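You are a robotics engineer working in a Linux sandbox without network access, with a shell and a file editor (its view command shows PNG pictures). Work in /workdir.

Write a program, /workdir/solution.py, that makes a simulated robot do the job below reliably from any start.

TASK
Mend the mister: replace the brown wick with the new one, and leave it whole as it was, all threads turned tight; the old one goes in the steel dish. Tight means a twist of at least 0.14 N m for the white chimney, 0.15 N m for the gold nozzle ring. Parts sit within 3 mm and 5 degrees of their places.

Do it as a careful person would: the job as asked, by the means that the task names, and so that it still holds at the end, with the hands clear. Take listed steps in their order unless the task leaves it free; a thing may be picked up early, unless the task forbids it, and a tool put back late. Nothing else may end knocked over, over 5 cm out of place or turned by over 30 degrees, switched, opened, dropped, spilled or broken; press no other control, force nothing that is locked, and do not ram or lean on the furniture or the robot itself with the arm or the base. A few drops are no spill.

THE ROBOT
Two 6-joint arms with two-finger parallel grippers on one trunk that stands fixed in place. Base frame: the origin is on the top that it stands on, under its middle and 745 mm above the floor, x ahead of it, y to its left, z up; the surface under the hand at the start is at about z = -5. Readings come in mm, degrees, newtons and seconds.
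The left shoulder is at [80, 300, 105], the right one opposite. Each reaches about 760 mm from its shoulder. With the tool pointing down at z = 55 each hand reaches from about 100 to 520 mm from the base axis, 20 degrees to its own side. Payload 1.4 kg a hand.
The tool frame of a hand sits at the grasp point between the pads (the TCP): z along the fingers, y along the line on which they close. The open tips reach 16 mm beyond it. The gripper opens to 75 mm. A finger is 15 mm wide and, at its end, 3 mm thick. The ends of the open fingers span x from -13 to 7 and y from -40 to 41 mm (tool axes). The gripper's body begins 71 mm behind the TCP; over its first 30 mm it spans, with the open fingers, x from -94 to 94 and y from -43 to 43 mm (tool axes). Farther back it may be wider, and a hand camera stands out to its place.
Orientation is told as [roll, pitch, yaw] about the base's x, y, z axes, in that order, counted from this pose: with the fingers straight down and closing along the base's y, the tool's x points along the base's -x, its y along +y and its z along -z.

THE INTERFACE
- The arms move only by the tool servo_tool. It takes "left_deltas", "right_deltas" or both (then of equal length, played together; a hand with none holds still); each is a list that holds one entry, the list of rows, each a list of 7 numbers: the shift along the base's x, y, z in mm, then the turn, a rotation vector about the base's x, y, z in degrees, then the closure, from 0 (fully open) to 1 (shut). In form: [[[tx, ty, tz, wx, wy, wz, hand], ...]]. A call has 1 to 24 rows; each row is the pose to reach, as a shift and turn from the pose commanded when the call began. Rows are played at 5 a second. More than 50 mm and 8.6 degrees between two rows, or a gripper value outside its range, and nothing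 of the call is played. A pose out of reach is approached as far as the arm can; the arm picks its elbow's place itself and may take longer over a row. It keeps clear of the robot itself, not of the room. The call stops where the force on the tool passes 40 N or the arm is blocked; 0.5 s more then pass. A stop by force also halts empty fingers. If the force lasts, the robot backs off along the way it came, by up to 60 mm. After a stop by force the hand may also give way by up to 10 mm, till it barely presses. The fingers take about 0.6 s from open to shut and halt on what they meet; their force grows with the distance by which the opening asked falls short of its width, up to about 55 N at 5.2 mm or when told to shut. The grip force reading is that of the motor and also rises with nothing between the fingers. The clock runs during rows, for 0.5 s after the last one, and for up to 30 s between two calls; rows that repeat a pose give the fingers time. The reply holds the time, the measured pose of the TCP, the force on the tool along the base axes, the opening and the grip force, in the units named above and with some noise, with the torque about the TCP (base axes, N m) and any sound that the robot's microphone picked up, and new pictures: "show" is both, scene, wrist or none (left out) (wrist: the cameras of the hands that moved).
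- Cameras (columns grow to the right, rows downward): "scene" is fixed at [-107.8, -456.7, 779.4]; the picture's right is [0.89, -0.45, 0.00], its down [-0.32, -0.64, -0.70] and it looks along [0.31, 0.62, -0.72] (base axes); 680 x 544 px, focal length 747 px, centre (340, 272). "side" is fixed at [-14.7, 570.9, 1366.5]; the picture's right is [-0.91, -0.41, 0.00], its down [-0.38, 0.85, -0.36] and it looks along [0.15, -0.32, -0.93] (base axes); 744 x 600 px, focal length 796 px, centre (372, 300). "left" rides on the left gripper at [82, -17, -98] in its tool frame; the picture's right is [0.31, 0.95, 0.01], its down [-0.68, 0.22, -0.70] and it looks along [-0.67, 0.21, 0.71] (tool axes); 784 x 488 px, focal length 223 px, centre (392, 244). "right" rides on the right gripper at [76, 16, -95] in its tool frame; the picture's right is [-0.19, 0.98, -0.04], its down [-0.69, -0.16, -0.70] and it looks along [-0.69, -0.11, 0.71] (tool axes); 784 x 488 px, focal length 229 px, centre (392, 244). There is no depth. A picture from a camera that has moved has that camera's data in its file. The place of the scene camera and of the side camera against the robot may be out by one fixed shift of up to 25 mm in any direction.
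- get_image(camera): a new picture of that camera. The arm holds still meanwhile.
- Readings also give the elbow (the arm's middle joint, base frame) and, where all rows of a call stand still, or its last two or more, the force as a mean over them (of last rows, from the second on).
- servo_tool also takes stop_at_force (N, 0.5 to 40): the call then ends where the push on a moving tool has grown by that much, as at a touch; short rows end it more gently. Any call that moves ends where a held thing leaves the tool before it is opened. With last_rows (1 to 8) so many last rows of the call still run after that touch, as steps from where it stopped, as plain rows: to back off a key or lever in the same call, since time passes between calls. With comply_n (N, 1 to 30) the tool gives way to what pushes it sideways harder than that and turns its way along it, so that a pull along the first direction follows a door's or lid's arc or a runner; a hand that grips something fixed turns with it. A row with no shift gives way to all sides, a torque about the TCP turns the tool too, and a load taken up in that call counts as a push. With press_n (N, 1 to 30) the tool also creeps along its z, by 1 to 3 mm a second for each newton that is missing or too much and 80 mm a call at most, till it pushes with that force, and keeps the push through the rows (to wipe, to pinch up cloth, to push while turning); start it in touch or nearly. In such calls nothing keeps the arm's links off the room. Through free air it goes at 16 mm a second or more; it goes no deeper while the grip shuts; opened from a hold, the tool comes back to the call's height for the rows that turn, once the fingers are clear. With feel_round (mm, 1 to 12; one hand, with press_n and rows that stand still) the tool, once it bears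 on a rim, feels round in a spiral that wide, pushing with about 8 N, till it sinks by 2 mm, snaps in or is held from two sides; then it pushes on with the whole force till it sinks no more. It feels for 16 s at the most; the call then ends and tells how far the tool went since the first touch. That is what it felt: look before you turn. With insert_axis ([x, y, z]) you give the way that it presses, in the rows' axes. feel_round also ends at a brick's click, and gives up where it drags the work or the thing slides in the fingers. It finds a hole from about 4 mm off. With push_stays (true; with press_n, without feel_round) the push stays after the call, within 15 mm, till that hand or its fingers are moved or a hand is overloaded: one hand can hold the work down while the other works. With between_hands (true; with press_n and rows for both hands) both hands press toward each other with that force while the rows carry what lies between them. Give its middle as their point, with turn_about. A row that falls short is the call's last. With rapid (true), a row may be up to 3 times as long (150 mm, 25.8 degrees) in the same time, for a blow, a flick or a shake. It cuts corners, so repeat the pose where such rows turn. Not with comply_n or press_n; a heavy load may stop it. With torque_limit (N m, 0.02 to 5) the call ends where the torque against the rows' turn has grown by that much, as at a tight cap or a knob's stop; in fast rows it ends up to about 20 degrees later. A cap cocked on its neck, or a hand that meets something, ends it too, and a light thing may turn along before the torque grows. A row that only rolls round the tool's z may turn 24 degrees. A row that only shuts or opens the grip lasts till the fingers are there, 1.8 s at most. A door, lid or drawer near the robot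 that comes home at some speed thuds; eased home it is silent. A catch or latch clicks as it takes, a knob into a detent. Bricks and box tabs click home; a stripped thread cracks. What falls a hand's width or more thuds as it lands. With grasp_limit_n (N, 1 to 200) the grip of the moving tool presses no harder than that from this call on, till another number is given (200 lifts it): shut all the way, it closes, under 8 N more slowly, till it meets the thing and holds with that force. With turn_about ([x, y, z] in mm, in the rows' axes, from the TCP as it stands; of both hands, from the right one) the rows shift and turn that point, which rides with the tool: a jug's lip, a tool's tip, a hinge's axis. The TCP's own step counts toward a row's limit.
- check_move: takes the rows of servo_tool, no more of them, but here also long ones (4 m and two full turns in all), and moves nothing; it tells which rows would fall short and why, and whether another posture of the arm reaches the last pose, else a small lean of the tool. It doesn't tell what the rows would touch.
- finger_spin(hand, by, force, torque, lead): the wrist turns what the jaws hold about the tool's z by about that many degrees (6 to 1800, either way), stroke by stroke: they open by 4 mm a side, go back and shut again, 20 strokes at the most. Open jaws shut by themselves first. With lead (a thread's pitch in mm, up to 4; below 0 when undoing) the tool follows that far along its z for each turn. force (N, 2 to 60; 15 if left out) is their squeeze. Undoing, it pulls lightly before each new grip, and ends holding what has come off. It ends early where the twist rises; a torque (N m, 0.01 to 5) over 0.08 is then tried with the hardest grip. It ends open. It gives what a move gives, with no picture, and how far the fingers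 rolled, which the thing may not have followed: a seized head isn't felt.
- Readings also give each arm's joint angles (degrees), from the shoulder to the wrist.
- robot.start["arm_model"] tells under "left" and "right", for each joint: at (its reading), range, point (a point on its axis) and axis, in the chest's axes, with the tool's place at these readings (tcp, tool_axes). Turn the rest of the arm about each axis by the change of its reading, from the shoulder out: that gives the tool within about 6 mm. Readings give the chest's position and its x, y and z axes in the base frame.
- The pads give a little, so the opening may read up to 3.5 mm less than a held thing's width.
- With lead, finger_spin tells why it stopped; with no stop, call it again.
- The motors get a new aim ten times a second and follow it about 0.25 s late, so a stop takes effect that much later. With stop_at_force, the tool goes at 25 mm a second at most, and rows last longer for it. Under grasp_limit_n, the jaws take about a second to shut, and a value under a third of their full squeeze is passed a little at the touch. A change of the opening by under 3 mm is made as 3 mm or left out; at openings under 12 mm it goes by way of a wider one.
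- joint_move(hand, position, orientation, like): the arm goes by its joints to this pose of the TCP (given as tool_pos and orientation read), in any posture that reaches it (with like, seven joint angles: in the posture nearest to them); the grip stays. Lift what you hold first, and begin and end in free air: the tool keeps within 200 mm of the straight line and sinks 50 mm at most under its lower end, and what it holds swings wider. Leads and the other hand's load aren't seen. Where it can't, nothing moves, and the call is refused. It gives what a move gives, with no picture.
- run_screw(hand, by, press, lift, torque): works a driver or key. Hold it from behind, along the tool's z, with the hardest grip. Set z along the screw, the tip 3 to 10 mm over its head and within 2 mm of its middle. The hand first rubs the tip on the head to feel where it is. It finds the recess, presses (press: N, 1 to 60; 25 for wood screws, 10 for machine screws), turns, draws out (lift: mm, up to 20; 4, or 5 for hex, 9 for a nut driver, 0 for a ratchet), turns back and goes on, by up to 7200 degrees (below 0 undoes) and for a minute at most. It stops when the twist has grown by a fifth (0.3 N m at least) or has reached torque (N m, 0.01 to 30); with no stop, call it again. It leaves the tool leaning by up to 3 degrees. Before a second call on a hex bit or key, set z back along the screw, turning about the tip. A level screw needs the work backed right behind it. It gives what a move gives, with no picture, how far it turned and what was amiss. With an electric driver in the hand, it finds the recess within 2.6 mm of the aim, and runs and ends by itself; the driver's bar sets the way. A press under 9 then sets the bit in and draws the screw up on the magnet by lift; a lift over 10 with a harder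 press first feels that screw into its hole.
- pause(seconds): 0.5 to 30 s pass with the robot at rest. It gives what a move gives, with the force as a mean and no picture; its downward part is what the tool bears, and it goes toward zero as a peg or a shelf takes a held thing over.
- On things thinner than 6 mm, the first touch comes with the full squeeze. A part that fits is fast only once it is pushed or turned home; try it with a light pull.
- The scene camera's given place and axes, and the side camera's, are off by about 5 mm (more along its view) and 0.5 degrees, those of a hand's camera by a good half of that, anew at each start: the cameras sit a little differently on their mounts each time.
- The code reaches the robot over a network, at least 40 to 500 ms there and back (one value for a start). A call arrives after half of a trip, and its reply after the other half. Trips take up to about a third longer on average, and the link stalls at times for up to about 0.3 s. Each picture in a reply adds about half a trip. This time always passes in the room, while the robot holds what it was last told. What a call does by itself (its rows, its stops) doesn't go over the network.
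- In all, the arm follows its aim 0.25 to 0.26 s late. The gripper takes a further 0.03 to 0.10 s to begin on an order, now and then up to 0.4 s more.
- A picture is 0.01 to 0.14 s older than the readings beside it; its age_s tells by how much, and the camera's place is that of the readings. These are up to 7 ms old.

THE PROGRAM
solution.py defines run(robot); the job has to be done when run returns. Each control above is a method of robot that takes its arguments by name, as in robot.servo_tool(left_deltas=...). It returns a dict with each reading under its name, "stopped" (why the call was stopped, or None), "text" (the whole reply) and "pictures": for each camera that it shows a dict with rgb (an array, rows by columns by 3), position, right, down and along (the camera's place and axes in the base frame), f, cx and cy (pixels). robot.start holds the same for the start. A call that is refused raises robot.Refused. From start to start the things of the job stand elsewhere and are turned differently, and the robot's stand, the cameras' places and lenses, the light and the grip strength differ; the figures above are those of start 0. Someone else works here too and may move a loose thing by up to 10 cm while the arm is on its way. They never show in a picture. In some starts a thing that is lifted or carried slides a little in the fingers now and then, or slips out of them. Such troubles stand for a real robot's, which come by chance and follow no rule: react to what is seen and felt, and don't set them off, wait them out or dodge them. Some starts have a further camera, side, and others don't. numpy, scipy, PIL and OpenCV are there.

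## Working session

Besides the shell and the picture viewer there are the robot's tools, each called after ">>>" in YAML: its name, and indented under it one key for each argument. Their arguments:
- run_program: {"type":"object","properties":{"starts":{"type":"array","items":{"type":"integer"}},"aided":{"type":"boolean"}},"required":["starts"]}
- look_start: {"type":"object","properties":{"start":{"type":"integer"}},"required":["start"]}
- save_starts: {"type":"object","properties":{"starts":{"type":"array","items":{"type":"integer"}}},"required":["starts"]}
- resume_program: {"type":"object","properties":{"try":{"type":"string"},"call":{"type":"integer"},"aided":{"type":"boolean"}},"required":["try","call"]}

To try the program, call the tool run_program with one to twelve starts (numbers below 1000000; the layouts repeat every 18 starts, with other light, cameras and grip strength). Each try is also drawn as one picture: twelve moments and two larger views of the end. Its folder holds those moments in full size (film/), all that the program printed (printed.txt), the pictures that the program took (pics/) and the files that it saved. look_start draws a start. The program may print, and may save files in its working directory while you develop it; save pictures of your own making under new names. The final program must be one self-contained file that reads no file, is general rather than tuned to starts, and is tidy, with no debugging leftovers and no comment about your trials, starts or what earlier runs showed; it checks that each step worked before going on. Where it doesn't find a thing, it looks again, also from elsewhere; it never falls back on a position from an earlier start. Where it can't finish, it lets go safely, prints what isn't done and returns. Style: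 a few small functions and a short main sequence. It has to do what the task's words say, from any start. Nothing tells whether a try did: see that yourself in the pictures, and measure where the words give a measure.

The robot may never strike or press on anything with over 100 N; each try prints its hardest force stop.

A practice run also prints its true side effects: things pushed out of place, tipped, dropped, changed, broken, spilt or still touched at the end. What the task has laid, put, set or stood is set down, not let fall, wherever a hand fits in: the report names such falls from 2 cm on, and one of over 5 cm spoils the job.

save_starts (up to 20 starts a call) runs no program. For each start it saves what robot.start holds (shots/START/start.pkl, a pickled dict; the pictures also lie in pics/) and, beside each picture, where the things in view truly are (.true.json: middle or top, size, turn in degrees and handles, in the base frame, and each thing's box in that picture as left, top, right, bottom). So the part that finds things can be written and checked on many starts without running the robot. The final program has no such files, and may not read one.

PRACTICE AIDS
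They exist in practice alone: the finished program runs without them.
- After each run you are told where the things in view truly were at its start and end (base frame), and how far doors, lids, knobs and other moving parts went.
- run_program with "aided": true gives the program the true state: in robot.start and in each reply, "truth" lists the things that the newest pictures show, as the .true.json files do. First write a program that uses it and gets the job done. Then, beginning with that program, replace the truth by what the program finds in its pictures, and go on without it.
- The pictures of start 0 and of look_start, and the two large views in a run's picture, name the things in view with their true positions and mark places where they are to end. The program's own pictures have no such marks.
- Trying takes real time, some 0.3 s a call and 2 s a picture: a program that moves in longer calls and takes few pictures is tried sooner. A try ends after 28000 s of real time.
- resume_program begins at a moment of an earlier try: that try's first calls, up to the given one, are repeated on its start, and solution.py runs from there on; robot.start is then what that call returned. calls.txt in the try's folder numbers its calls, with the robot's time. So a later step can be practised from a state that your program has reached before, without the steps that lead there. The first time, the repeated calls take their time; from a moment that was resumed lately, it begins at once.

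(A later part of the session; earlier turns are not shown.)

```bash
cd /workdir && wc -l src/*.py && cat src/a_head.py src/d_arm.py src/e_hand.py
```

```text
   87 src/a_head.py
  165 src/b_shapes.py
  244 src/c_vision.py
  140 src/d_arm.py
  236 src/e_hand.py
  393 src/f_find.py
  573 src/g_job.py
 1838 total
"""Change the wick of the oil mister.

The mister is taken apart (ring, cover, chimney, mist head, wick), the parts are stood on the
table, the wicks are swapped and everything is put back. Each round part is found by fitting
its outline to the hand camera's picture. Lengths are in mm, angles in degrees.
"""
from contextlib import contextmanager, suppress
from copy import copy
from dataclasses import dataclass, replace
from functools import cached_property
from itertools import product

import cv2
import numpy as np
from scipy.interpolate import PchipInterpolator
from scipy.optimize import least_squares
from scipy.spatial.distance import cdist
from scipy.spatial.transform import Rotation

UP = np.array([0.0, 0.0, 1.0])
DOWN = np.diag([-1.0, 1.0, -1.0])
RANDOM = np.random.default_rng(0)


class Failed(Exception):
    """A step could not be done."""


class NoWay(Failed):
    """An arm cannot get to where it should."""


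class Slipped(Exception):
    """A part has left the fingers."""


def length(v):
    return np.linalg.norm(v, axis=-1)


def unit(v):
    return v / np.maximum(length(v), 1e-9)[..., None]


def rot(vector):
    return Rotation.from_rotvec(np.asarray(vector, float), degrees=True).as_matrix()


def rotvec(matrix):
    return Rotation.from_matrix(matrix).as_rotvec(degrees=True)


def angle(a, b):
    return np.degrees(np.arctan2(np.linalg.norm(np.cross(a, b)), np.dot(a, b)))


def swing(a, b):
    """The shortest rotation that takes direction a to direction b."""
    return rot(unit(np.cross(a, b)) * angle(a, b))


def heading(degrees):
    return rot(np.multiply.outer(degrees, UP))[..., 0]


def leaning(lean, way):
    return rot(heading(way + 90) * lean) @ UP


def bearing(v):
    return np.degrees(np.arctan2(v[..., 1], v[..., 0]))


def random_turns(n, lean):
    """Rotations with any heading that lean by about that much."""
    return rot(UP * RANDOM.uniform(-180, 180, (n, 1))) @ rot(RANDOM.normal(0, lean, (n, 3)) * [1, 1, 0])


def grid(*axes):
    return np.stack(np.meshgrid(*axes, indexing="ij"), -1).reshape(-1, len(axes))


def square(n):
    """Level steps of up to n to each side."""
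    return grid(np.arange(-n, n + 1), np.arange(-n, n + 1), [0])


# ---------------------------------------------------------------- kinematics and clearance

LINK_BALLS = 14
# The trunk's foot and post and the arms' foot plates, as rods with a radius.
FIXTURES = (([0, 0, -50], [0, 0, 40], 60), ([0, 0, 70], [-175, 0, 560], 26),
            ([60, 215, -25], [60, 385, -25], 58), ([60, -215, -25], [60, -385, -25], 58))
LEAFLET = np.array([[side * 210, *edge] for side in (1, -1) for edge in ((-96, 0), (40, 268), (97, 0))])
DISH_FLOOR, DISH_RIM, DISH_CORNER = 4, 23, 18


class Arm:
    """The geometry of one arm. Joint angles come as arrays of n by 6."""

    def __init__(self, start, side):
        model, chest = start["arm_model"][side], np.array(start["chest position"])
        self.used = np.ptp(model["range"], axis=1) > 0
        self.at, self.range, self.points, self.axes = (
            np.array(model[key], float)[self.used] for key in ("at", "range", "point", "axis"))
        self.points += chest
        self.base = self.points[0] * [1, 1, 0]
        self.tcp, self.turn = chest + model["tcp"], rot(rotvec(np.transpose(model["tool_axes"])))
        self.shift = np.zeros(3)  # brings this arm's frame into line with the other's

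    def chain(self, q):
        """Tool position and axes, and a point and the axis of each joint."""
        turn, shift = np.tile(np.eye(3), (len(q), 1, 1)), np.tile(self.shift, (len(q), 1))
        points, axes = [], []
        for point, axis, by in zip(self.points, unit(self.axes), (q - self.at).T):
            points.append(turn @ point + shift)
            axes.append(turn @ axis)
            turn = turn @ rot(by[:, None] * axis)
            shift = points[-1] - turn @ point
        return turn @ self.tcp + shift, turn @ self.turn, np.stack(points, 1), np.stack(axes, 1)

    def solve(self, p, turn, limits, seed=None):
        """Joint angles for tool poses, and how far each is missed. At a joint's limit the tool leans."""
        turn = np.reshape(turn, (-1, 3, 3))
        p = np.broadcast_to(p, (len(turn), 3))
        q = np.zeros((len(p), 6)) + ((0, 20, 80, 60, 90, 0) if seed is None else seed)
        if seed is None:
            q[:, 0] = self.axes[0, 2] * bearing(p - 150 * turn[:, :, 2] - self.base)
        for _ in range(30):
            tool, axes, points, joints = self.chain(q)
            miss = np.c_[p - tool, 0.7 * rotvec(turn @ axes.transpose(0, 2, 1))]
            slope = np.concatenate([np.radians(np.cross(joints, tool[:, None] - points)), 0.7 * joints], 2)
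            for _ in range(2):
                step = np.linalg.solve(slope @ slope.transpose(0, 2, 1) + 0.005 * np.eye(6), slope @ miss[..., None])[..., 0]
                slope[(q <= limits[:, 0]) & (step < 0) | (q >= limits[:, 1]) & (step > 0)] = 0
            q = np.clip(q + step / np.maximum(np.abs(step).max(1, keepdims=True) / 25, 1), *limits.T)
            if np.abs(step).max() < 0.005:
                break
        return q, length(miss * [1, 1, 1, 1.4, 1.4, 1.4])

    def balls(self, q, carried):
        """Balls (x, y, z, radius) that cover the links, then those carried in the tool frame."""
        p, turn, points, axes = self.chain(q)
        shoulder, elbow, wrist = points[:, 1], points[:, 2], points[:, 3]
        hump = elbow + 60 * np.cross(unit(wrist - elbow), axes[:, 2]) + 0.15 * (wrist - elbow)
        centres = [a + (b - a) * t for a, b in ((shoulder, elbow), (hump, wrist)) for t in np.linspace(0, 1, 6)]
        centres += [points[:, 4] + axes[:, 4] * out for out in (-35, 15)]
        links = np.concatenate([np.stack(centres, 1), np.full((len(q), LINK_BALLS, 1), 42)], 2)
        carried = np.tile(carried, (len(q), 1, 1))
        carried[..., :3] = carried[..., :3] @ turn.transpose(0, 2, 1) + p[:, None]
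        return np.concatenate([links, carried], 1)


def gripper_balls(width, camera):
    """Balls (x, y, z, radius) in the tool frame that cover a gripper and, last, its camera."""
    finger = np.array([[0, 0, 9, 7], [-5, 1, -2, 12], [-12, 4, -20, 19], [-22, 11, -48, 28]], float)
    body = [[-44, 0, -85, 50], [-44, 0, -125, 42], [25, camera[1] / 2, -120, 20], [*(camera + [6, 0, -9]), 28]]
    return np.vstack([(finger + [0, width / 2, 0, 0]) * [1, side, 1, 1] for side in (1, -1)] + [body])


def rod_distance(points, a, b):
    along = np.clip(((points - a) * (b - a)).sum(-1) / ((b - a) ** 2).sum(-1), 0, 1)
    return length(points - a - along[..., None] * (b - a))


@dataclass
class Dish:
    centre: np.ndarray
    yaw: float
    size: tuple

    def beyond(self, points):
        """How far points lie outside the rim, seen from above."""
        out = np.abs((points - self.centre)[..., :2] @ rot(UP * self.yaw)[:2, :2]) - np.array(self.size) / 2 + DISH_CORNER
        return length(np.maximum(out, 0)) + np.minimum(out.max(-1), 0) - DISH_CORNER


class Area:
    """The convex hull of discs, seen from above."""
    WAYS = heading(np.arange(0, 360, 5))[:, :2].T

    def __init__(self):
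        self.extent = np.full(72, -1e4)

    def add(self, centres, radii):
        self.extent = np.maximum(self.extent, (np.atleast_2d(centres)[:, :2] @ self.WAYS + np.reshape(radii, (-1, 1))).max(0))

    def depth(self, points):
        return (self.extent - points[..., :2] @ self.WAYS).min(-1)


class Room:
    """What is known of the table and the things on it."""

    def __init__(self):
        self.table = -5.0
        self.floor = 285.0  # the height that hands keep above what has not been found yet
        self.leaflet = None  # foot centre and axes
        self.dish = None
        self.things = {}
        self.top, self.air = Area(), Area()  # where there is sure to be table, and to be no wall
        for a, b, _ in FIXTURES[:1] + FIXTURES[2:]:
            self.top.add(np.mean([a, b], 0), 30)
            self.air.add([a, b], 100)

    def cover(self, centres, top, air):
        self.top.add(centres, top)
        self.air.add(centres, air)

    def distance(self, points, skip=()):
        """A lower bound of the distance from points to the things on the table."""
        gaps = [rod_distance(points, np.array(a), np.array(b)) - r for a, b, r in FIXTURES]
        if self.leaflet:
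            u, n, z = np.moveaxis((points - self.leaflet[0]) @ self.leaflet[1], -1, 0)
            gaps.append(np.max([np.abs(u) - 210, n - 97, z - 265, -(n + 96) * 0.89 + z * 0.45], 0) - 12)
        if self.dish:
            out = [np.abs(self.dish.beyond(points) + 4) - 4, points[..., 2] - self.table - DISH_RIM]
            gaps.append(np.hypot(*np.maximum(out, 0)))
        for name, body in self.things.items():
            if name not in skip:
                r, z = body.local(points[..., None, :])
                for shape in body.shapes:
                    out = [r - shape.drums[0], np.maximum(z - shape.drums[1], shape.foot - z)]
                    gaps.append(body.scale * np.hypot(*np.maximum(out, 0)).min(-1))
        return np.min(gaps, 0)


# ---------------------------------------------------------------- moving a hand

class Hand:
    """One arm with its gripper and camera. Poses are readings corrected by the joint offsets."""
    FRICTION = np.array([0.03, 0.1, 0.1, 0.5, 0.3, 0.5])  # degrees by which each joint trails

    def __init__(self, robot, side, room):
        self.robot, self.side, self.room = robot, side, room
        self.arm = Arm(robot.start, side)
        self.other = None  # the other hand
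        self.home = None  # joint angles of the raised rest pose, once the arm has been there
        self.offset, self.slack = np.zeros(6), np.zeros(6)
        self.closure = 0.0
        self.balked = 0  # how often in a row it found no way to a part
        self.held, self.held_width = None, 0.0  # the body in the fingers, in the tool frame
        self.note(robot.start)
        view = View(robot.start["pictures"][side])
        self.camera = (view.eye - self.p) @ self.turn + mount_error(view, self.p, self.turn, self.width)
        self.camera_axes = view.axes @ self.turn
        balls = self.balls(self.q[None])[0]
        room.air.add(balls[:, :3], balls[:, 3] + 10)

    def read(self, name):
        return np.array(self.reply[f"{self.side}_{name}"], float)

    def note(self, reply):
        self.reply = reply
        self.width = self.read("width")
        turn = Rotation.from_euler("xyz", self.read("orientation"), degrees=True).as_matrix() @ DOWN
        seed = self.read("joint angles")[self.arm.used]
        self.motors = self.arm.solve(self.read("tool_pos") + self.arm.shift, turn, self.arm.range + [-5, 5], seed)[0][0]
        self.correct(self.offset)

    def correct(self, offset):
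        self.offset, self.q = offset, self.motors + offset
        self.p, self.turn = self.pose(self.q)
        self.limits = self.arm.range + [2, -2] + offset[:, None]

    def pose(self, q):
        (p,), (turn,), _, _ = self.arm.chain(q[None])
        return p, turn

    def in_tool(self, body):
        return body.moved(self.turn.T, -self.p @ self.turn)

    @property
    def load(self):
        """The held body in the base frame."""
        return self.held.moved(self.turn, self.p)

    def view(self, picture=None):
        view = View(picture or self.robot.get_image(camera=self.side)["pictures"][self.side])
        view.motors = self.motors
        self.place_camera(view)
        hide_hand(view, self.p, self.turn, self.width)
        return view

    def place_camera(self, view):
        p, turn = self.pose(view.motors + self.offset)
        view.eye, view.axes = p + turn @ self.camera, self.camera_axes @ turn.T

    def servo(self, rows, **options):
        rows = [[*map(float, row), float(self.closure)] for row in rows]
        self.note(self.robot.servo_tool(**{f"{self.side}_deltas": [rows]}, **options))
        stopped = self.reply["stopped"]
        if self.held and (self.width < self.held_width - 4 or "left the tool" in str(stopped)):
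            raise Slipped()
        return stopped

    def ease(self, free=0.0):
        """Take back the push with which the hand bears down."""
        for _ in range(2):
            push = self.read("ft_force")[2] - free
            if push > 5:
                self.play([self.nudged(push / 4.5 * UP)])

    def open(self, width):
        self.held = None
        self.ease()
        self.closure = np.clip(1 - width / 75, 0, 1)
        self.servo(np.zeros((1, 6)))

    def shut(self, squeeze):
        self.closure = 1
        for _ in range(3):
            if not self.servo(np.zeros((2, 6)), grasp_limit_n=squeeze):
                break

    def play(self, path, **options):
        """Run through joint poses, the command leading each joint by its friction. Returns why it stopped."""
        aims, last = [self.motors + self.slack], self.q
        for q in path:
            self.slack, last = np.clip(self.slack + 8 * (q - last), -self.FRICTION, self.FRICTION), q
            aims.append(q - self.offset + self.slack)
        if np.abs(np.diff(aims, axis=0)).max() > 35:
            raise Failed(f"the {self.side} arm would have to swing round")
        p, turn = self.arm.chain(np.array(aims))[:2]
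        steps = np.maximum(length(np.diff(p, axis=0)) / 42, length(rotvec(turn[1:] @ turn[:-1].transpose(0, 2, 1))) / 8.2)
        rows = [row for a, b, n in zip(aims, aims[1:], steps) for row in np.linspace(a, b, 2 + int(n))[1:]]
        p, turn = self.arm.chain(np.array(aims[:1] + rows + aims[-1:]))[:2]
        for i in range(0, len(rows), 24):
            stopped = self.servo(np.c_[p[i + 1:i + 25] - p[i], rotvec(turn[i + 1:i + 25] @ turn[i].T)], **options)
            if stopped:
                self.slack = np.zeros(6)
                return stopped
        self.slack = np.clip(aims[-1] - self.motors, -self.FRICTION, self.FRICTION)

    def move(self, path):
        if self.play(path):
            raise Failed(f"the {self.side} arm was stopped: {self.reply['stopped']}")

    def line(self, p, turn, step=15):
        """Joint poses along the straight way to a tool pose."""
        by = rotvec(turn @ self.turn.T)
        t = np.linspace(0, 1, 2 + int(max(length(p - self.p) / step, length(by) / 5)))[1:, None]
        return self.arm.solve(self.p + t * (p - self.p), rot(t * by) @ self.turn, self.limits, self.q)[0]

    def nudged(self, shift):
        """The joint pose that shifts the tool a little without the wrist, whose joints stick more."""
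        _, _, (points,), (axes,) = self.arm.chain(self.q[None])
        slope = np.radians(np.cross(axes[:3], self.p - points[:3]))
        return self.q + np.r_[np.linalg.solve(slope @ slope.T + 0.01 * np.eye(3), slope @ shift), 0, 0, 0]

    def glide(self, p, turn=None, tolerance=0.8, spot=(0, 0, 15)):
        """Go straight to a pose, and take up what the soft joints leave undone at a spot of the tool."""
        turn = self.turn if turn is None else turn
        for _ in range(6):
            path = self.line(p, turn)
            aim, axes = self.pose(path[-1])
            miss = aim + axes @ spot - self.p - self.turn @ spot
            if length(miss) > 5 or length(rotvec(axes @ self.turn.T) * [1, 1, 0.3]) > 1.2:
                self.move(path)
            elif length(miss) > tolerance:
                self.move([self.nudged(miss)])
            else:
                break

    def balls(self, q):
        """Balls round the arm, the gripper and what it holds."""
        gripper = gripper_balls(self.width, self.camera)
        return self.arm.balls(q, np.vstack([gripper, self.held.balls()]) if self.held else gripper)

    def clearance(self, q, skip=(), low=False):
        """The least distance to the room and to the robot itself, for each joint pose.

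        With `low`, the fingers and their load may come down to the table.
        """
        room, balls = self.room, self.balls(q)
        centres, radii = balls[..., :3], balls[..., 3]
        others = np.vstack([self.other.balls(self.other.q[None])[0], [*(self.other.arm.base + 40 * UP), 55]])
        gaps = [(room.distance(centres, skip) - radii)[:, 2:], room.air.depth(centres) - radii + 25,
                (centres[..., 2] - radii - room.floor + 100 * (low & (radii < 22)))[:, 6:],
                (cdist(centres.reshape(-1, 3), others[:, :3]) - others[:, 3]).min(1).reshape(radii.shape) - radii]
        for a, b in ((self.arm.base, centres[:, :1]), (centres[:, :1], centres[:, 5:6])):
            gaps.append((rod_distance(centres, a, b) - radii - 30)[:, LINK_BALLS:])
        return np.concatenate(gaps, 1).min(1)

    def between(self, *corners):
        """Joint poses through the corners, close enough together to be rows; closer with a load."""
        parts = []
        for a, b in zip(corners, corners[1:]):
            p, turn = self.arm.chain(np.linspace(a, b, 9))[:2]
            rows = max(length(np.diff(p, axis=0)).max() / 30, length(rotvec(turn[1:] @ turn[:-1].transpose(0, 2, 1))).max() / 6.5)
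            parts.append(np.linspace(a, b, 2 + int(rows * (13 if self.held else 8)))[1:])
        return np.vstack(parts)

    def route(self, goal, margin=30):
        """A short joint path to the goal that keeps clear of things and, with a load, does not tip it much."""
        ends = self.clearance(np.array([self.q, goal]))
        best = (np.inf, None)
        for attempt in range(400):
            corners = np.linspace(self.q, goal, 2 + min(attempt, 1) + attempt % 2 * (attempt > 50))
            noise = RANDOM.normal(size=corners[1:-1].shape) * [12, 12, 15, 20, 12, 20] * RANDOM.uniform(0.2, 2.5)
            corners[1:-1] = np.clip(corners[1:-1] + noise, *self.limits.T)
            path = self.between(*corners)
            if len(path) < best[0]:
                gaps, rows = self.clearance(path), np.arange(len(path))
                least = np.minimum(ends[0] - 3 + 2 * rows, ends[1] - 3 + 2 * rows[::-1])
                cost = len(path) + 0.5 * np.maximum(margin - gaps, 0).sum()
                if self.held:
                    p, turn = self.arm.chain(path)[:2]
                    cost += 20 * length((turn @ self.held.axis)[:, :2]).max() + 3 * (self.room.top.depth(p) < 20).sum()
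                if cost < best[0] and np.all(gaps > np.minimum(least, 12)):
                    best = cost, path
            if attempt % 100 == 0 and best[1] is not None and (attempt or gaps.min() > min(*ends - 1, margin)):
                break
        return best[1]

    def travel(self, goals):
        """Go to the first of some joint poses to which there is a free way, and return its index."""
        for i, goal in enumerate(goals[:5]):
            path = self.route(goal)
            if path is not None:
                self.move(path)
                return i
        raise NoWay(f"the {self.side} arm has no free way")

    def sight(self, q, points, skip):
        """For each joint pose: the share of the points that the camera sees, and the camera's place."""
        p, turn = self.arm.chain(q)[:2]
        eyes, local = p + turn @ self.camera, (points - p[:, None]) @ turn
        x, y, z = np.moveaxis((local - self.camera) @ self.camera_axes.T, -1, 0)
        seen = (np.abs(x) < 1.45 * z) & (np.abs(y) < 0.92 * z)
        for *centre, radius in [*gripper_balls(self.width, self.camera)[:-2], *(self.held.balls() if self.held else [])]:
            seen &= rod_distance(np.array(centre), self.camera, local) > radius
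        for t in np.linspace(0.1, 0.8, 8):
            seen &= self.room.distance(eyes[:, None] + t * (points - eyes[:, None]), skip) > 0
        return seen.mean(1), eyes

    def look_at(self, target, radius, distance, used, skip=()):
        """A picture of a ball from about that distance, in a posture unlike those in the list `used`."""
        n = 2500
        turn = random_turns(n, 8) @ swing(DOWN @ self.held.axis, UP) @ DOWN if self.held else random_turns(n, 24) @ DOWN
        ray = unit(RANDOM.uniform([-1.1, -0.8, 1], [1.1, 0.1, 1], (n, 3))) @ self.camera_axes
        spot = self.camera + ray * distance * np.exp(RANDOM.exponential(0.4, (n, 1)))
        q = self.arm.solve(target - np.einsum("nij,nj->ni", turn, spot), turn, self.limits)[0]
        gaps = self.clearance(q)
        q, gaps = q[gaps > 15], gaps[gaps > 15]
        seen, eyes = self.sight(q, target + radius * np.vstack([heading(np.arange(0, 360, 60)), UP / 2, 0 * UP]), skip)
        cost = (6 * (1 - seen) + 2 * np.abs(np.log(length(eyes - target) / distance)) + (unit(eyes - target)[:, 2] - 0.8) ** 2 / 0.08
                + length(q - self.q) / 150 + np.maximum(45 - gaps, 0) / 30 + np.maximum(-25 - q[:, 1], 0) / 12
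                + sum(2.5 * np.exp(-(length(q - old) / 70) ** 2) for old in used))
        self.travel(q[np.argsort(cost)])
        used.append(self.q)
        return self.view()

    def rise(self):
        """Go up to the rest pose, the first time from the start pose."""
        if self.home is None:
            self.move(self.line(np.r_[self.p[:2], max(self.p[2], 170)], self.turn))
            self.move(self.line(np.r_[self.p[:2], 325], rot(UP * bearing(self.p - self.arm.base)) @ rot([0, -40, 0]) @ DOWN))
            self.home = self.q
        else:
            self.travel([self.home])
```

```bash
cd /workdir && cat src/g_job.py | head -420
```

```text
# ---------------------------------------------------------------- taking and setting down

TIP = np.array([0.0, 0.0, 15.0])  # between the fingertips, in the tool frame


@dataclass(frozen=True)
class Grip:
    """How a part is handled; lengths at scale 1."""
    tips: float  # the height on the standing part to which the fingertips reach down
    lying: float  # the height at which it is taken when it does not stand
    width: float
    squeeze: float
    tilts: tuple  # leans of the tool against the standing part, the best first
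    press: float = 0  # on a thread: the push that keeps the tank from turning along
    proud: float = 0  # on a thread: how far above its seat the part rests before it is turned


GRIPS = {WICK: Grip(64.5, 70, 9.2, 15, (30, 20, 10, 0, 40)),
         HEAD: Grip(65.5, 74, 24.8, 25, (0, 15, 30, 45)),
         CHIMNEY: Grip(70, 74, 37.8, 200, (0, 12, 24), 16, 5),
         COVER: Grip(105, 110, 32.6, 200, (25, 32, 18, 10)),
         RING: Grip(121.3, 124.5, 28.8, 200, (0, 15, 30), 12, 2.7)}
GRIPS[OLD_WICK] = GRIPS[WICK]


def in_fingers(thing, tilt):
    """The top part of a thing as it should lie in the tool frame."""
    shape, axis = thing.shapes[-1], rot([0, tilt, 0]) @ -UP
    if thing.axis[2] > 0.5:
        return thing.part.placed(GRIPS[shape].tips, TIP + [min(tilt / 6, 5), 0, 0], axis)
    return thing.part.placed(GRIPS[shape].lying, TIP - 0.27 * shape.radius * UP, axis)


def align(held, turn, goal):
    """The tool pose nearest to `turn` that brings a body in the tool frame to the pose of another."""
    turn = swing(turn @ held.axis, goal.axis) @ turn
    return goal.origin - turn @ held.origin, turn


def stances(hand, held, goal, rise, skip):
    """Ways to do so: (cost, tool axes, joint pose `rise` higher), the best first."""
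    way = bearing(goal.axis)
    turns = (rot(heading(way + 90) * angle(UP, goal.axis)) @ rot(UP * (way + np.arange(0, 360, 10))[:, None])
             @ swing(DOWN @ held.axis, UP) @ DOWN)
    (q, miss), (above, short) = (hand.arm.solve(goal.origin - turns @ held.origin + up * UP, turns, hand.limits) for up in (0, rise))
    gaps = np.minimum(hand.clearance(q, skip, low=True), hand.clearance(above, skip, low=True))
    cost = np.interp(gaps, (-5, 0, 20, 45), (80, 8.5, 2.5, 0)) + short / 3 + (q[:, 5] / 70) ** 2 + length(above - hand.q) / 200
    level = np.abs(turns[:, 2, 1]) < (0.45 if goal.axis[2] > 0.5 else 0.1)
    good = level & (miss < 0.5) & (short < (20 if COVER in held.shapes else 9)) & (gaps > -5)
    return [(cost[i], turns[i], above[i]) for i in np.argsort(cost) if good[i]]


def depth_in(thing):
    """How far the top part of a thing has to rise to be clear of the rest."""
    *rest, shape = thing.shapes
    return thing.scale * (max([s.top for s in rest] + [shape.foot]) - shape.foot)


def headroom(thing):
    """How far it is lifted before it travels."""
    return depth_in(thing) + 14 + 0.3 * thing.shapes[-1].radius


def lift(things, name):
    """The same for a named thing, which may hang on the mister."""
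    thing, mister = things[name], things["mister"]
    hangs = thing is not mister and length((thing.middle - mister.origin)[:2]) < thing.shapes[-1].radius + 10
    return headroom(thing) + hangs * (mister.top[2] - thing.lowest)


def grasps(hand, name, for_mister):
    """Ways to take the top part of a thing: (cost, tool axes, joint pose above it, part in the tool frame, thing).

    A wick or ring that lies may be taken by either end, which then counts as its top.
    """
    things, ways = hand.room.things, []
    thing, mister, shape = things[name], things["mister"], things[name].shapes[-1]
    skip = [name] + ["stand"] * (name != "mister" and bool(length(thing.middle - things["stand"].foot) < 110))
    ends, rise = [thing], thing.scale * shape.radius + 25
    if thing.axis[2] > 0.5:
        rise = max(lift(things, name), thing.scale * (shape.top - GRIPS[shape].tips) + 14)
        tilts = (0,) if name == "mister" and GRIPS[shape].press else GRIPS[shape].tilts
    elif thing.axis[2] < -0.5:
        tilts = (145, -145, 155, -155)
    else:
        tilts = (55, -55, 62, -62, 68, -68, 80, -80, 100, -100)
        ends += [thing.pointed(-thing.axis)] * (shape in (WICK, OLD_WICK, RING))
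    for (rank, tilt), end in product(enumerate(tilts), ends):
        held = in_fingers(end, tilt)
        if for_mister:
            rank += (stances(hand, held, mister, headroom(mister.plus(shape)), ["mister"]) + [(40,)])[0][0]
        ways += [(cost + rank, turn, q, held, end) for cost, turn, q in stances(hand, held, end, rise, skip)]
    return sorted(ways, key=lambda way: way[0])


def open_for(hand, thing):
    hand.open(GRIPS[thing.shapes[-1]].width * thing.scale + 26)


def reach_for(hand, name, for_mister=False):
    """Bring the open fingers round the top part of a thing; returns the part as it should lie in them."""
    things = hand.room.things
    open_for(hand, things[name])
    for _ in range(4):
        ways = grasps(hand, name, for_mister)
        _, turn, _, held, things[name] = ways[hand.travel([way[2] for way in ways])]
        moved = fit_thing(hand.view(), hand, name)
        if moved is not None and moved < 15:
            p, turn = align(held, turn, things[name])
            hand.glide(np.r_[p[:2], hand.p[2]], turn, 2)
            hand.glide(p + (4 if things[name].axis[2] > 0.5 else 9) * UP, turn, 2)
            return held
        find_again(hand, name)
    raise Failed(f"the {name} could not be reached")


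def clasp(hand, name, held):
    """Centre the fingers on the top part of a thing and shut them; returns whether they hold it."""
    things, turn, grip = hand.room.things, hand.turn, GRIPS[held.shapes[0]]
    on_side = abs(things[name].axis[2]) < 0.5
    for _ in range(3):
        if fit_thing(hand.view(), hand, name, unsure_top=name == "mister" and grip.press) is None:
            return False
        p, turn = align(held, turn, things[name])
        miss = length((p - hand.p)[:2])
        hand.glide(p + 3 * on_side * UP, turn)
        if miss < 4:
            break
    if on_side:
        lower(hand, p, turn, 1)
    hand.shut(grip.squeeze)
    return -4 < hand.width - grip.width * held.scale < 2.5


def pull_off(hand, name):
    """Lift the clasped top part clear of the rest of a thing. Returns False if a thread still holds it."""
    hand.ease()
    things, p, turn = hand.room.things, hand.p, hand.turn
    rise, thing = lift(things, name) + 4, things.pop(name)
    part = hand.in_tool(thing.part)
    part = part.placed(GRIPS[part.shapes[0]].lying, part.at(GRIPS[part.shapes[0]].lying) * [1, 0, 1], unit(part.axis * [1, 0, 1]))
    hand.held, hand.held_width = part, hand.width
    if thing.rest.shapes:
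        things[name] = thing.rest
    if name == "mister" and GRIPS[part.shapes[0]].press:
        hand.glide(p + 10 * UP, turn, 2)
        rest = locate(hand.view(), thing.rest.shifted(4 * UP), (2, 2, 8), 1.5, [hand.load])[1]
        if rest.origin[2] - thing.origin[2] > 5:
            lower(hand, p, turn, 1)
            things[name] = thing
            return False
        hand.held = hand.held.shifted(GRIPS[part.shapes[0]].proud * part.scale * part.axis)
    hand.move(hand.line(p + rise * UP, turn, 5))
    return True


def take(hand, name, for_mister=False):
    for _ in range(3):
        if clasp(hand, name, reach_for(hand, name, for_mister)):
            return pull_off(hand, name)
        let_go(hand)
    raise Failed(f"the fingers did not get hold of the {name}")


def let_go(hand, over=None):
    """Open the fingers and lift them off a body."""
    hand.open(min(hand.width + 24, 75))
    hand.move(hand.line(hand.p + (max(over.top[2] - hand.p[2], 0) + 35 if over else 45) * UP, hand.turn, 10))


def fit_held(hand, view):
    """Update how the held part lies in the fingers."""
    firm, slid = (locate(view, hand.load, slack, lean, axes=hand.turn) for slack, lean in (((1.5, 0.7, 1.5), 1.5), ((6, 1, 6), 8)))
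    share, body = slid if slid[0] > firm[0] + 0.08 else firm
    if share > 0.4:
        hand.held = hand.in_tool(body)


def lower(hand, p, turn, beyond=8):
    """Go down to a pose and a little beyond, till the hand bears on something. Returns the way left to the pose."""
    start, free, lag = hand.p[2], hand.read("ft_force")[2], 0.0
    for _ in range(60):
        z = hand.p[2]
        step = np.clip(min(z - p[2] - 5, start - z - 8), 2, 10)
        hand.play(hand.line(np.r_[p[:2], z - step], turn, 2.6), stop_at_force=12)
        lag, left = max(0.8 * lag + min(step - z + hand.p[2], 2.5), 0), hand.p[2] - p[2]
        if hand.read("ft_force")[2] - free > (5.5 if left < 3 else 12) or lag > 5 or left < -beyond:
            break
    hand.ease(free)
    return left


def free_spots(hand, radius):
    """Places on the table with room for a part, the best first."""
    room = hand.room
    spots = hand.arm.base + grid(*[np.arange(-450, 451, 15)] * 2, [room.table])
    gaps = np.minimum(np.min([room.distance(spots + z * UP) for z in (10, 80)], 0), room.dish.beyond(spots)) - radius
    inside, reach = room.top.depth(spots), length(spots - hand.arm.base)
    cost = (np.maximum(75 - gaps, 0) + 0.12 * length(spots - room.things["mister"].origin) + 0.2 * np.abs(reach - 270)
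            + np.maximum(radius + 50 - inside, 0) + 0.4 * np.maximum(radius + 90 - room.dish.beyond(spots), 0))
    order = np.argsort(cost)
    return spots[order[((gaps > 12) & (inside > 20 + radius / 3) & (reach < 460))[order]]]


def ways_to_park(hand, held):
    """Ways to stand a part on the table: (cost, tool axes, joint pose above, the part there), the best first."""
    shape = held.shapes[0]
    spots = free_spots(hand, shape.radius * held.scale)
    goals = [held.placed(shape.foot, spot, UP) for spot in spots[:200:1 + min(len(spots) // 40, 4)]]
    return sorted([(cost + 0.25 * rank, turn, q, goal) for rank, goal in enumerate(goals)
                   for cost, turn, q in stances(hand, held, goal, 30, [])[:2]], key=lambda way: way[0])


def park(hand):
    """Stand the held part on the table, leaving room for the cover."""
    things, shape = hand.room.things, hand.held.shapes[0]
    if COVER in things["mister"].shapes:
        things.update({"room": way[3] for way in ways_to_park(hand, in_fingers(things["mister"], 25))[:1]})
    ways = ways_to_park(hand, hand.held)
    things.pop("room", None)
    _, turn, _, goal = ways[hand.travel([way[2] for way in ways])]
    fit_held(hand, hand.view())
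    p, turn = align(hand.held, turn, goal)
    hand.glide(p + 8 * UP, turn, 3)
    lower(hand, p, turn, 14)
    things[shape.name] = part = hand.load.placed(shape.foot, hand.load.foot, UP)
    let_go(hand, part)


def put_on(hand):
    """Bring the held part to its place on the mister, without letting go."""
    things, shape = hand.room.things, hand.held.shapes[0]
    clear, proud = depth_in(things["mister"].plus(shape)), GRIPS[shape].proud * hand.held.scale
    for attempt in range(5):
        if attempt or shape is COVER:
            find_again(hand, "mister")
        ways = stances(hand, hand.held, things["mister"], headroom(things["mister"].plus(shape)), ["mister"])
        turn = ways[hand.travel([way[2] for way in ways])][1]
        for gap in (9, 4):
            view = hand.view()
            fit_held(hand, view)
            if shape is not COVER and fit_thing(view, hand, "mister") is None:
                break
            p, turn = align(hand.held, turn, things["mister"])
            hand.glide(p + (clear + gap) * UP, turn, spot=hand.held.foot)
        else:
            if lower(hand, p + proud * UP, turn) < 3.5:
                things["mister"], hand.held = things["mister"].plus(shape), None
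                return
            hand.move(hand.line(p + headroom(things["mister"].plus(shape)) * UP, turn, 5))
    raise Failed(f"the {shape.name} does not go on")


def ways_to_lay(hand, places, level, inside):
    """Tool poses that hold the load about on its side, just above a level, the best first.

    `inside` tells for the load's two ends how well they lie within bounds.
    """
    held, n = hand.held, len(places)
    turns, spare = random_turns(n, 38) @ DOWN, np.maximum(RANDOM.normal(0, 12, n), 0)
    halves, steep = turns @ (held.top - held.middle), np.abs(turns @ held.axis)[:, 2]
    fall = np.abs(halves[:, 2]) + spare
    middles = np.c_[places[:, :2], level + held.shapes[0].radius * held.scale * np.sqrt(1 - steep ** 2) + fall]
    p, within = middles - turns @ held.middle, inside(middles + halves, middles - halves)
    p, turns, fall, steep, within = (x[(within > 14) & (fall < 40)] for x in (p, turns, fall, steep, within))
    (q, miss), (above, short) = (hand.arm.solve(p + up * UP, turns, hand.limits) for up in (0, 45))
    gaps = np.minimum(hand.clearance(q, low=True), hand.clearance(above))
    fingers = (hand.balls(q)[:, LINK_BALLS:LINK_BALLS + 8] @ [0, 0, 1, -1]).min(1) - level
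    cost = (np.maximum(fall, 11) + 40 * np.maximum(steep - 0.35, 0) + 0.8 * np.maximum(18 - gaps, 0)
            + 0.3 * np.maximum(30 - within, 0) + short + np.maximum(6 - fingers, 0))
    return [(p[i], turns[i], above[i]) for i in np.argsort(cost) if miss[i] < 0.5 and gaps[i] > 3 and fingers[i] > 0]


def lay(hand, p, turn):
    hand.glide(p + 10 * UP, turn, 3)
    lower(hand, p, turn, 4)
    hand.open(hand.width + 10)
    hand.move(hand.line(hand.p + 60 * UP, hand.turn, 8))


def lay_in_dish(hand):
    room = hand.room
    if not any(meet_dish(hand, room.dish.centre) for _ in range(4)):
        raise Failed("the dish is not to be seen")
    fit_held(hand, hand.view())
    dish = room.dish
    ways = ways_to_lay(hand, dish.centre + RANDOM.normal(0, 18, (6000, 3)), room.table + DISH_FLOOR,
                       lambda top, foot: -np.maximum(dish.beyond(top), dish.beyond(foot)))
    p, turn, _ = ways[hand.travel([way[2] for way in ways])]
    meet_dish(hand, dish.centre, hand.view())
    lay(hand, p + (room.dish.centre - dish.centre) * [1, 1, 0], turn)


def lay_handy(hand):
    """Lay the held part on its side, its top towards the arm, so that it can be stood up from there."""
    place = free_spots(hand, 50)[0]
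    ways = ways_to_lay(hand, np.tile(place, (8000, 1)), hand.room.table,
                       lambda top, foot: 60 * unit(top - foot) @ unit((hand.arm.base - place) * [1, 1, 0]))
    p, turn, _ = ways[hand.travel([way[2] for way in ways])]
    shape = hand.held.shapes[0]
    lay(hand, p, turn)
    find_loose(hand, shape, place)


def set_down(hand):
    """Stand the held part on the table or, if it is a wick or held unsuitably for that, lay it there."""
    if hand.held.shapes[0] not in (WICK, OLD_WICK):
        with suppress(NoWay):
            return park(hand)
    lay_handy(hand)


# ---------------------------------------------------------------- threads

def stroke_range(hand):
    """The tool's axes at the clockwise end of the widest free turn about the mister, and that turn's size."""
    mister = hand.room.things["mister"]
    turns = rot(UP * (bearing(mister.origin - hand.arm.base) + np.arange(-110, 111, 5))[:, None]) @ DOWN
    q, miss = hand.arm.solve(mister.origin - turns @ in_fingers(mister, 0).origin, turns, hand.limits)
    free = (miss < 0.5) & (np.abs(q[:, 5]) < 108) & (hand.clearance(q, ["mister"]) > 18)
    runs = [(min(np.argmin(np.r_[free[i:], False]) - 1, 35), i) for i in range(len(free))]
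    steps, first = max(runs, key=lambda run: (run[0], -abs(run[1] + run[0] / 2 - 22)))
    if steps < 8:
        raise Failed("there is no room to turn the hand")
    return turns[first], 5 * steps


def spin(hand, by, step=7.5, **options):
    """Turn the tool about the vertical through its fingertips."""
    angles = np.linspace(0, by, 2 + int(abs(by) / step))[1:, None]
    turns, roll = rot(UP * angles) @ hand.turn, hand.arm.chain(hand.q[None])[3][0, 5, 2] * np.eye(6)[5]
    path = hand.arm.solve(hand.p + hand.turn @ TIP - turns @ TIP, turns, hand.limits, hand.q + angles * roll)[0]
    return hand.play(path, **options)


def regrip(hand, clockwise):
    """Clasp the mister's top part anew, at the start of a stroke, and bear down. Returns the stroke's size."""
    things = hand.room.things
    held = in_fingers(things["mister"], 0)
    for _ in range(3):
        open_for(hand, things["mister"])
        turn, size = stroke_range(hand)
        p, turn = align(held, rot(UP * size * clockwise) @ turn, things["mister"])
        if length(hand.p - p) > 15 or angle(hand.turn[:, 2], -UP) > 6:
            let_go(hand, things["mister"])
            reach_for(hand, "mister")
            continue
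        hand.move(hand.line(p + 2 * UP, hand.turn))
        now, then = ((bearing(-axes[:, 0]) - bearing(p - hand.arm.base) + 180) % 360 for axes in (hand.turn, turn))
        spin(hand, then - now)
        hand.glide(p, turn, 2)
        if clasp(hand, "mister", held):
            hand.servo(np.zeros((3, 6)), press_n=GRIPS[held.shapes[0]].press)
            return size
        let_go(hand, things["mister"])
        reach_for(hand, "mister")
    raise Failed(f"the fingers did not get hold of the {held.shapes[0].name}")


def unscrew(hand):
    """Undo the mister's top part and lift it off."""
    shape, turned = reach_for(hand, "mister").shapes[0], 0
    while turned < 2200:
        size = regrip(hand, False)
        jammed = spin(hand, size, press_n=GRIPS[shape].press, **({"torque_limit": 0.3} if turned > 500 else {}))
        turned += size
        if (jammed or turned > 950) and pull_off(hand, "mister"):
            return
    raise Failed(f"the {shape.name} does not come off")


def tighten(hand, size, press):
    """Turn on in small steps while the twist rises; returns whether it is tight, and the twist as read."""
    twists = [0.0]
    while size > 0 and (len(twists) < 10 or twists[-1] > 0.15):
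        step = 2.5 if twists[-1] > 0.18 or len(twists) == 1 else 5
        spin(hand, -step, press_n=press)
        twists.append(hand.read("ft_torque")[2])
        if twists[-1] > 0.45 or min(twists[-2:]) > 0.31:
            return True, twists[-1]
        size -= step
    return False, twists[-1]


def screw_down(hand):
    """Turn the mister's top part till it is tight, and let go. Returns False if it got tight too soon: it is cocked."""
    shape = hand.room.things["mister"].shapes[-1]
    press, snug, tight, turned = GRIPS[shape].press, False, False, 0
    for _ in range(40):
        size = regrip(hand, True)
        before = hand.turn
        if snug:
            tight, twist = tighten(hand, size, press + 4)
            snug = twist > 0.15
        else:
            snug = spin(hand, -size, 7.5 if turned < 300 else 4, press_n=press, torque_limit=0.14)
        turned += length(rotvec(hand.turn @ before.T))
        if tight:
            let_go(hand, hand.room.things["mister"])
            return turned > 400
        if turned > 2200:
            break
    raise Failed(f"the {shape.name} does not get tight")


# ---------------------------------------------------------------- checks and mishaps

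def sits(view, mister, slack=3.5):
    """Whether the mister's top part shows within some millimetres of its place."""
    rest = locate(view, mister.rest, (3, 3, 2), 1, [mister.part])[1]
    seat = rest.plus(mister.shapes[-1]).part
    share, part = locate(view, seat, (2, 2, slack), 2.5, [rest])
    return share > FOUND and length(part.middle - seat.middle) < slack and angle(part.axis, UP) < 5


def seen_in_place(hand):
    mister, used = hand.room.things["mister"], []
    return any(sits(hand.look_at(mister.part.middle, 60, 170, used, ["mister"]), mister) for _ in range(3))
```

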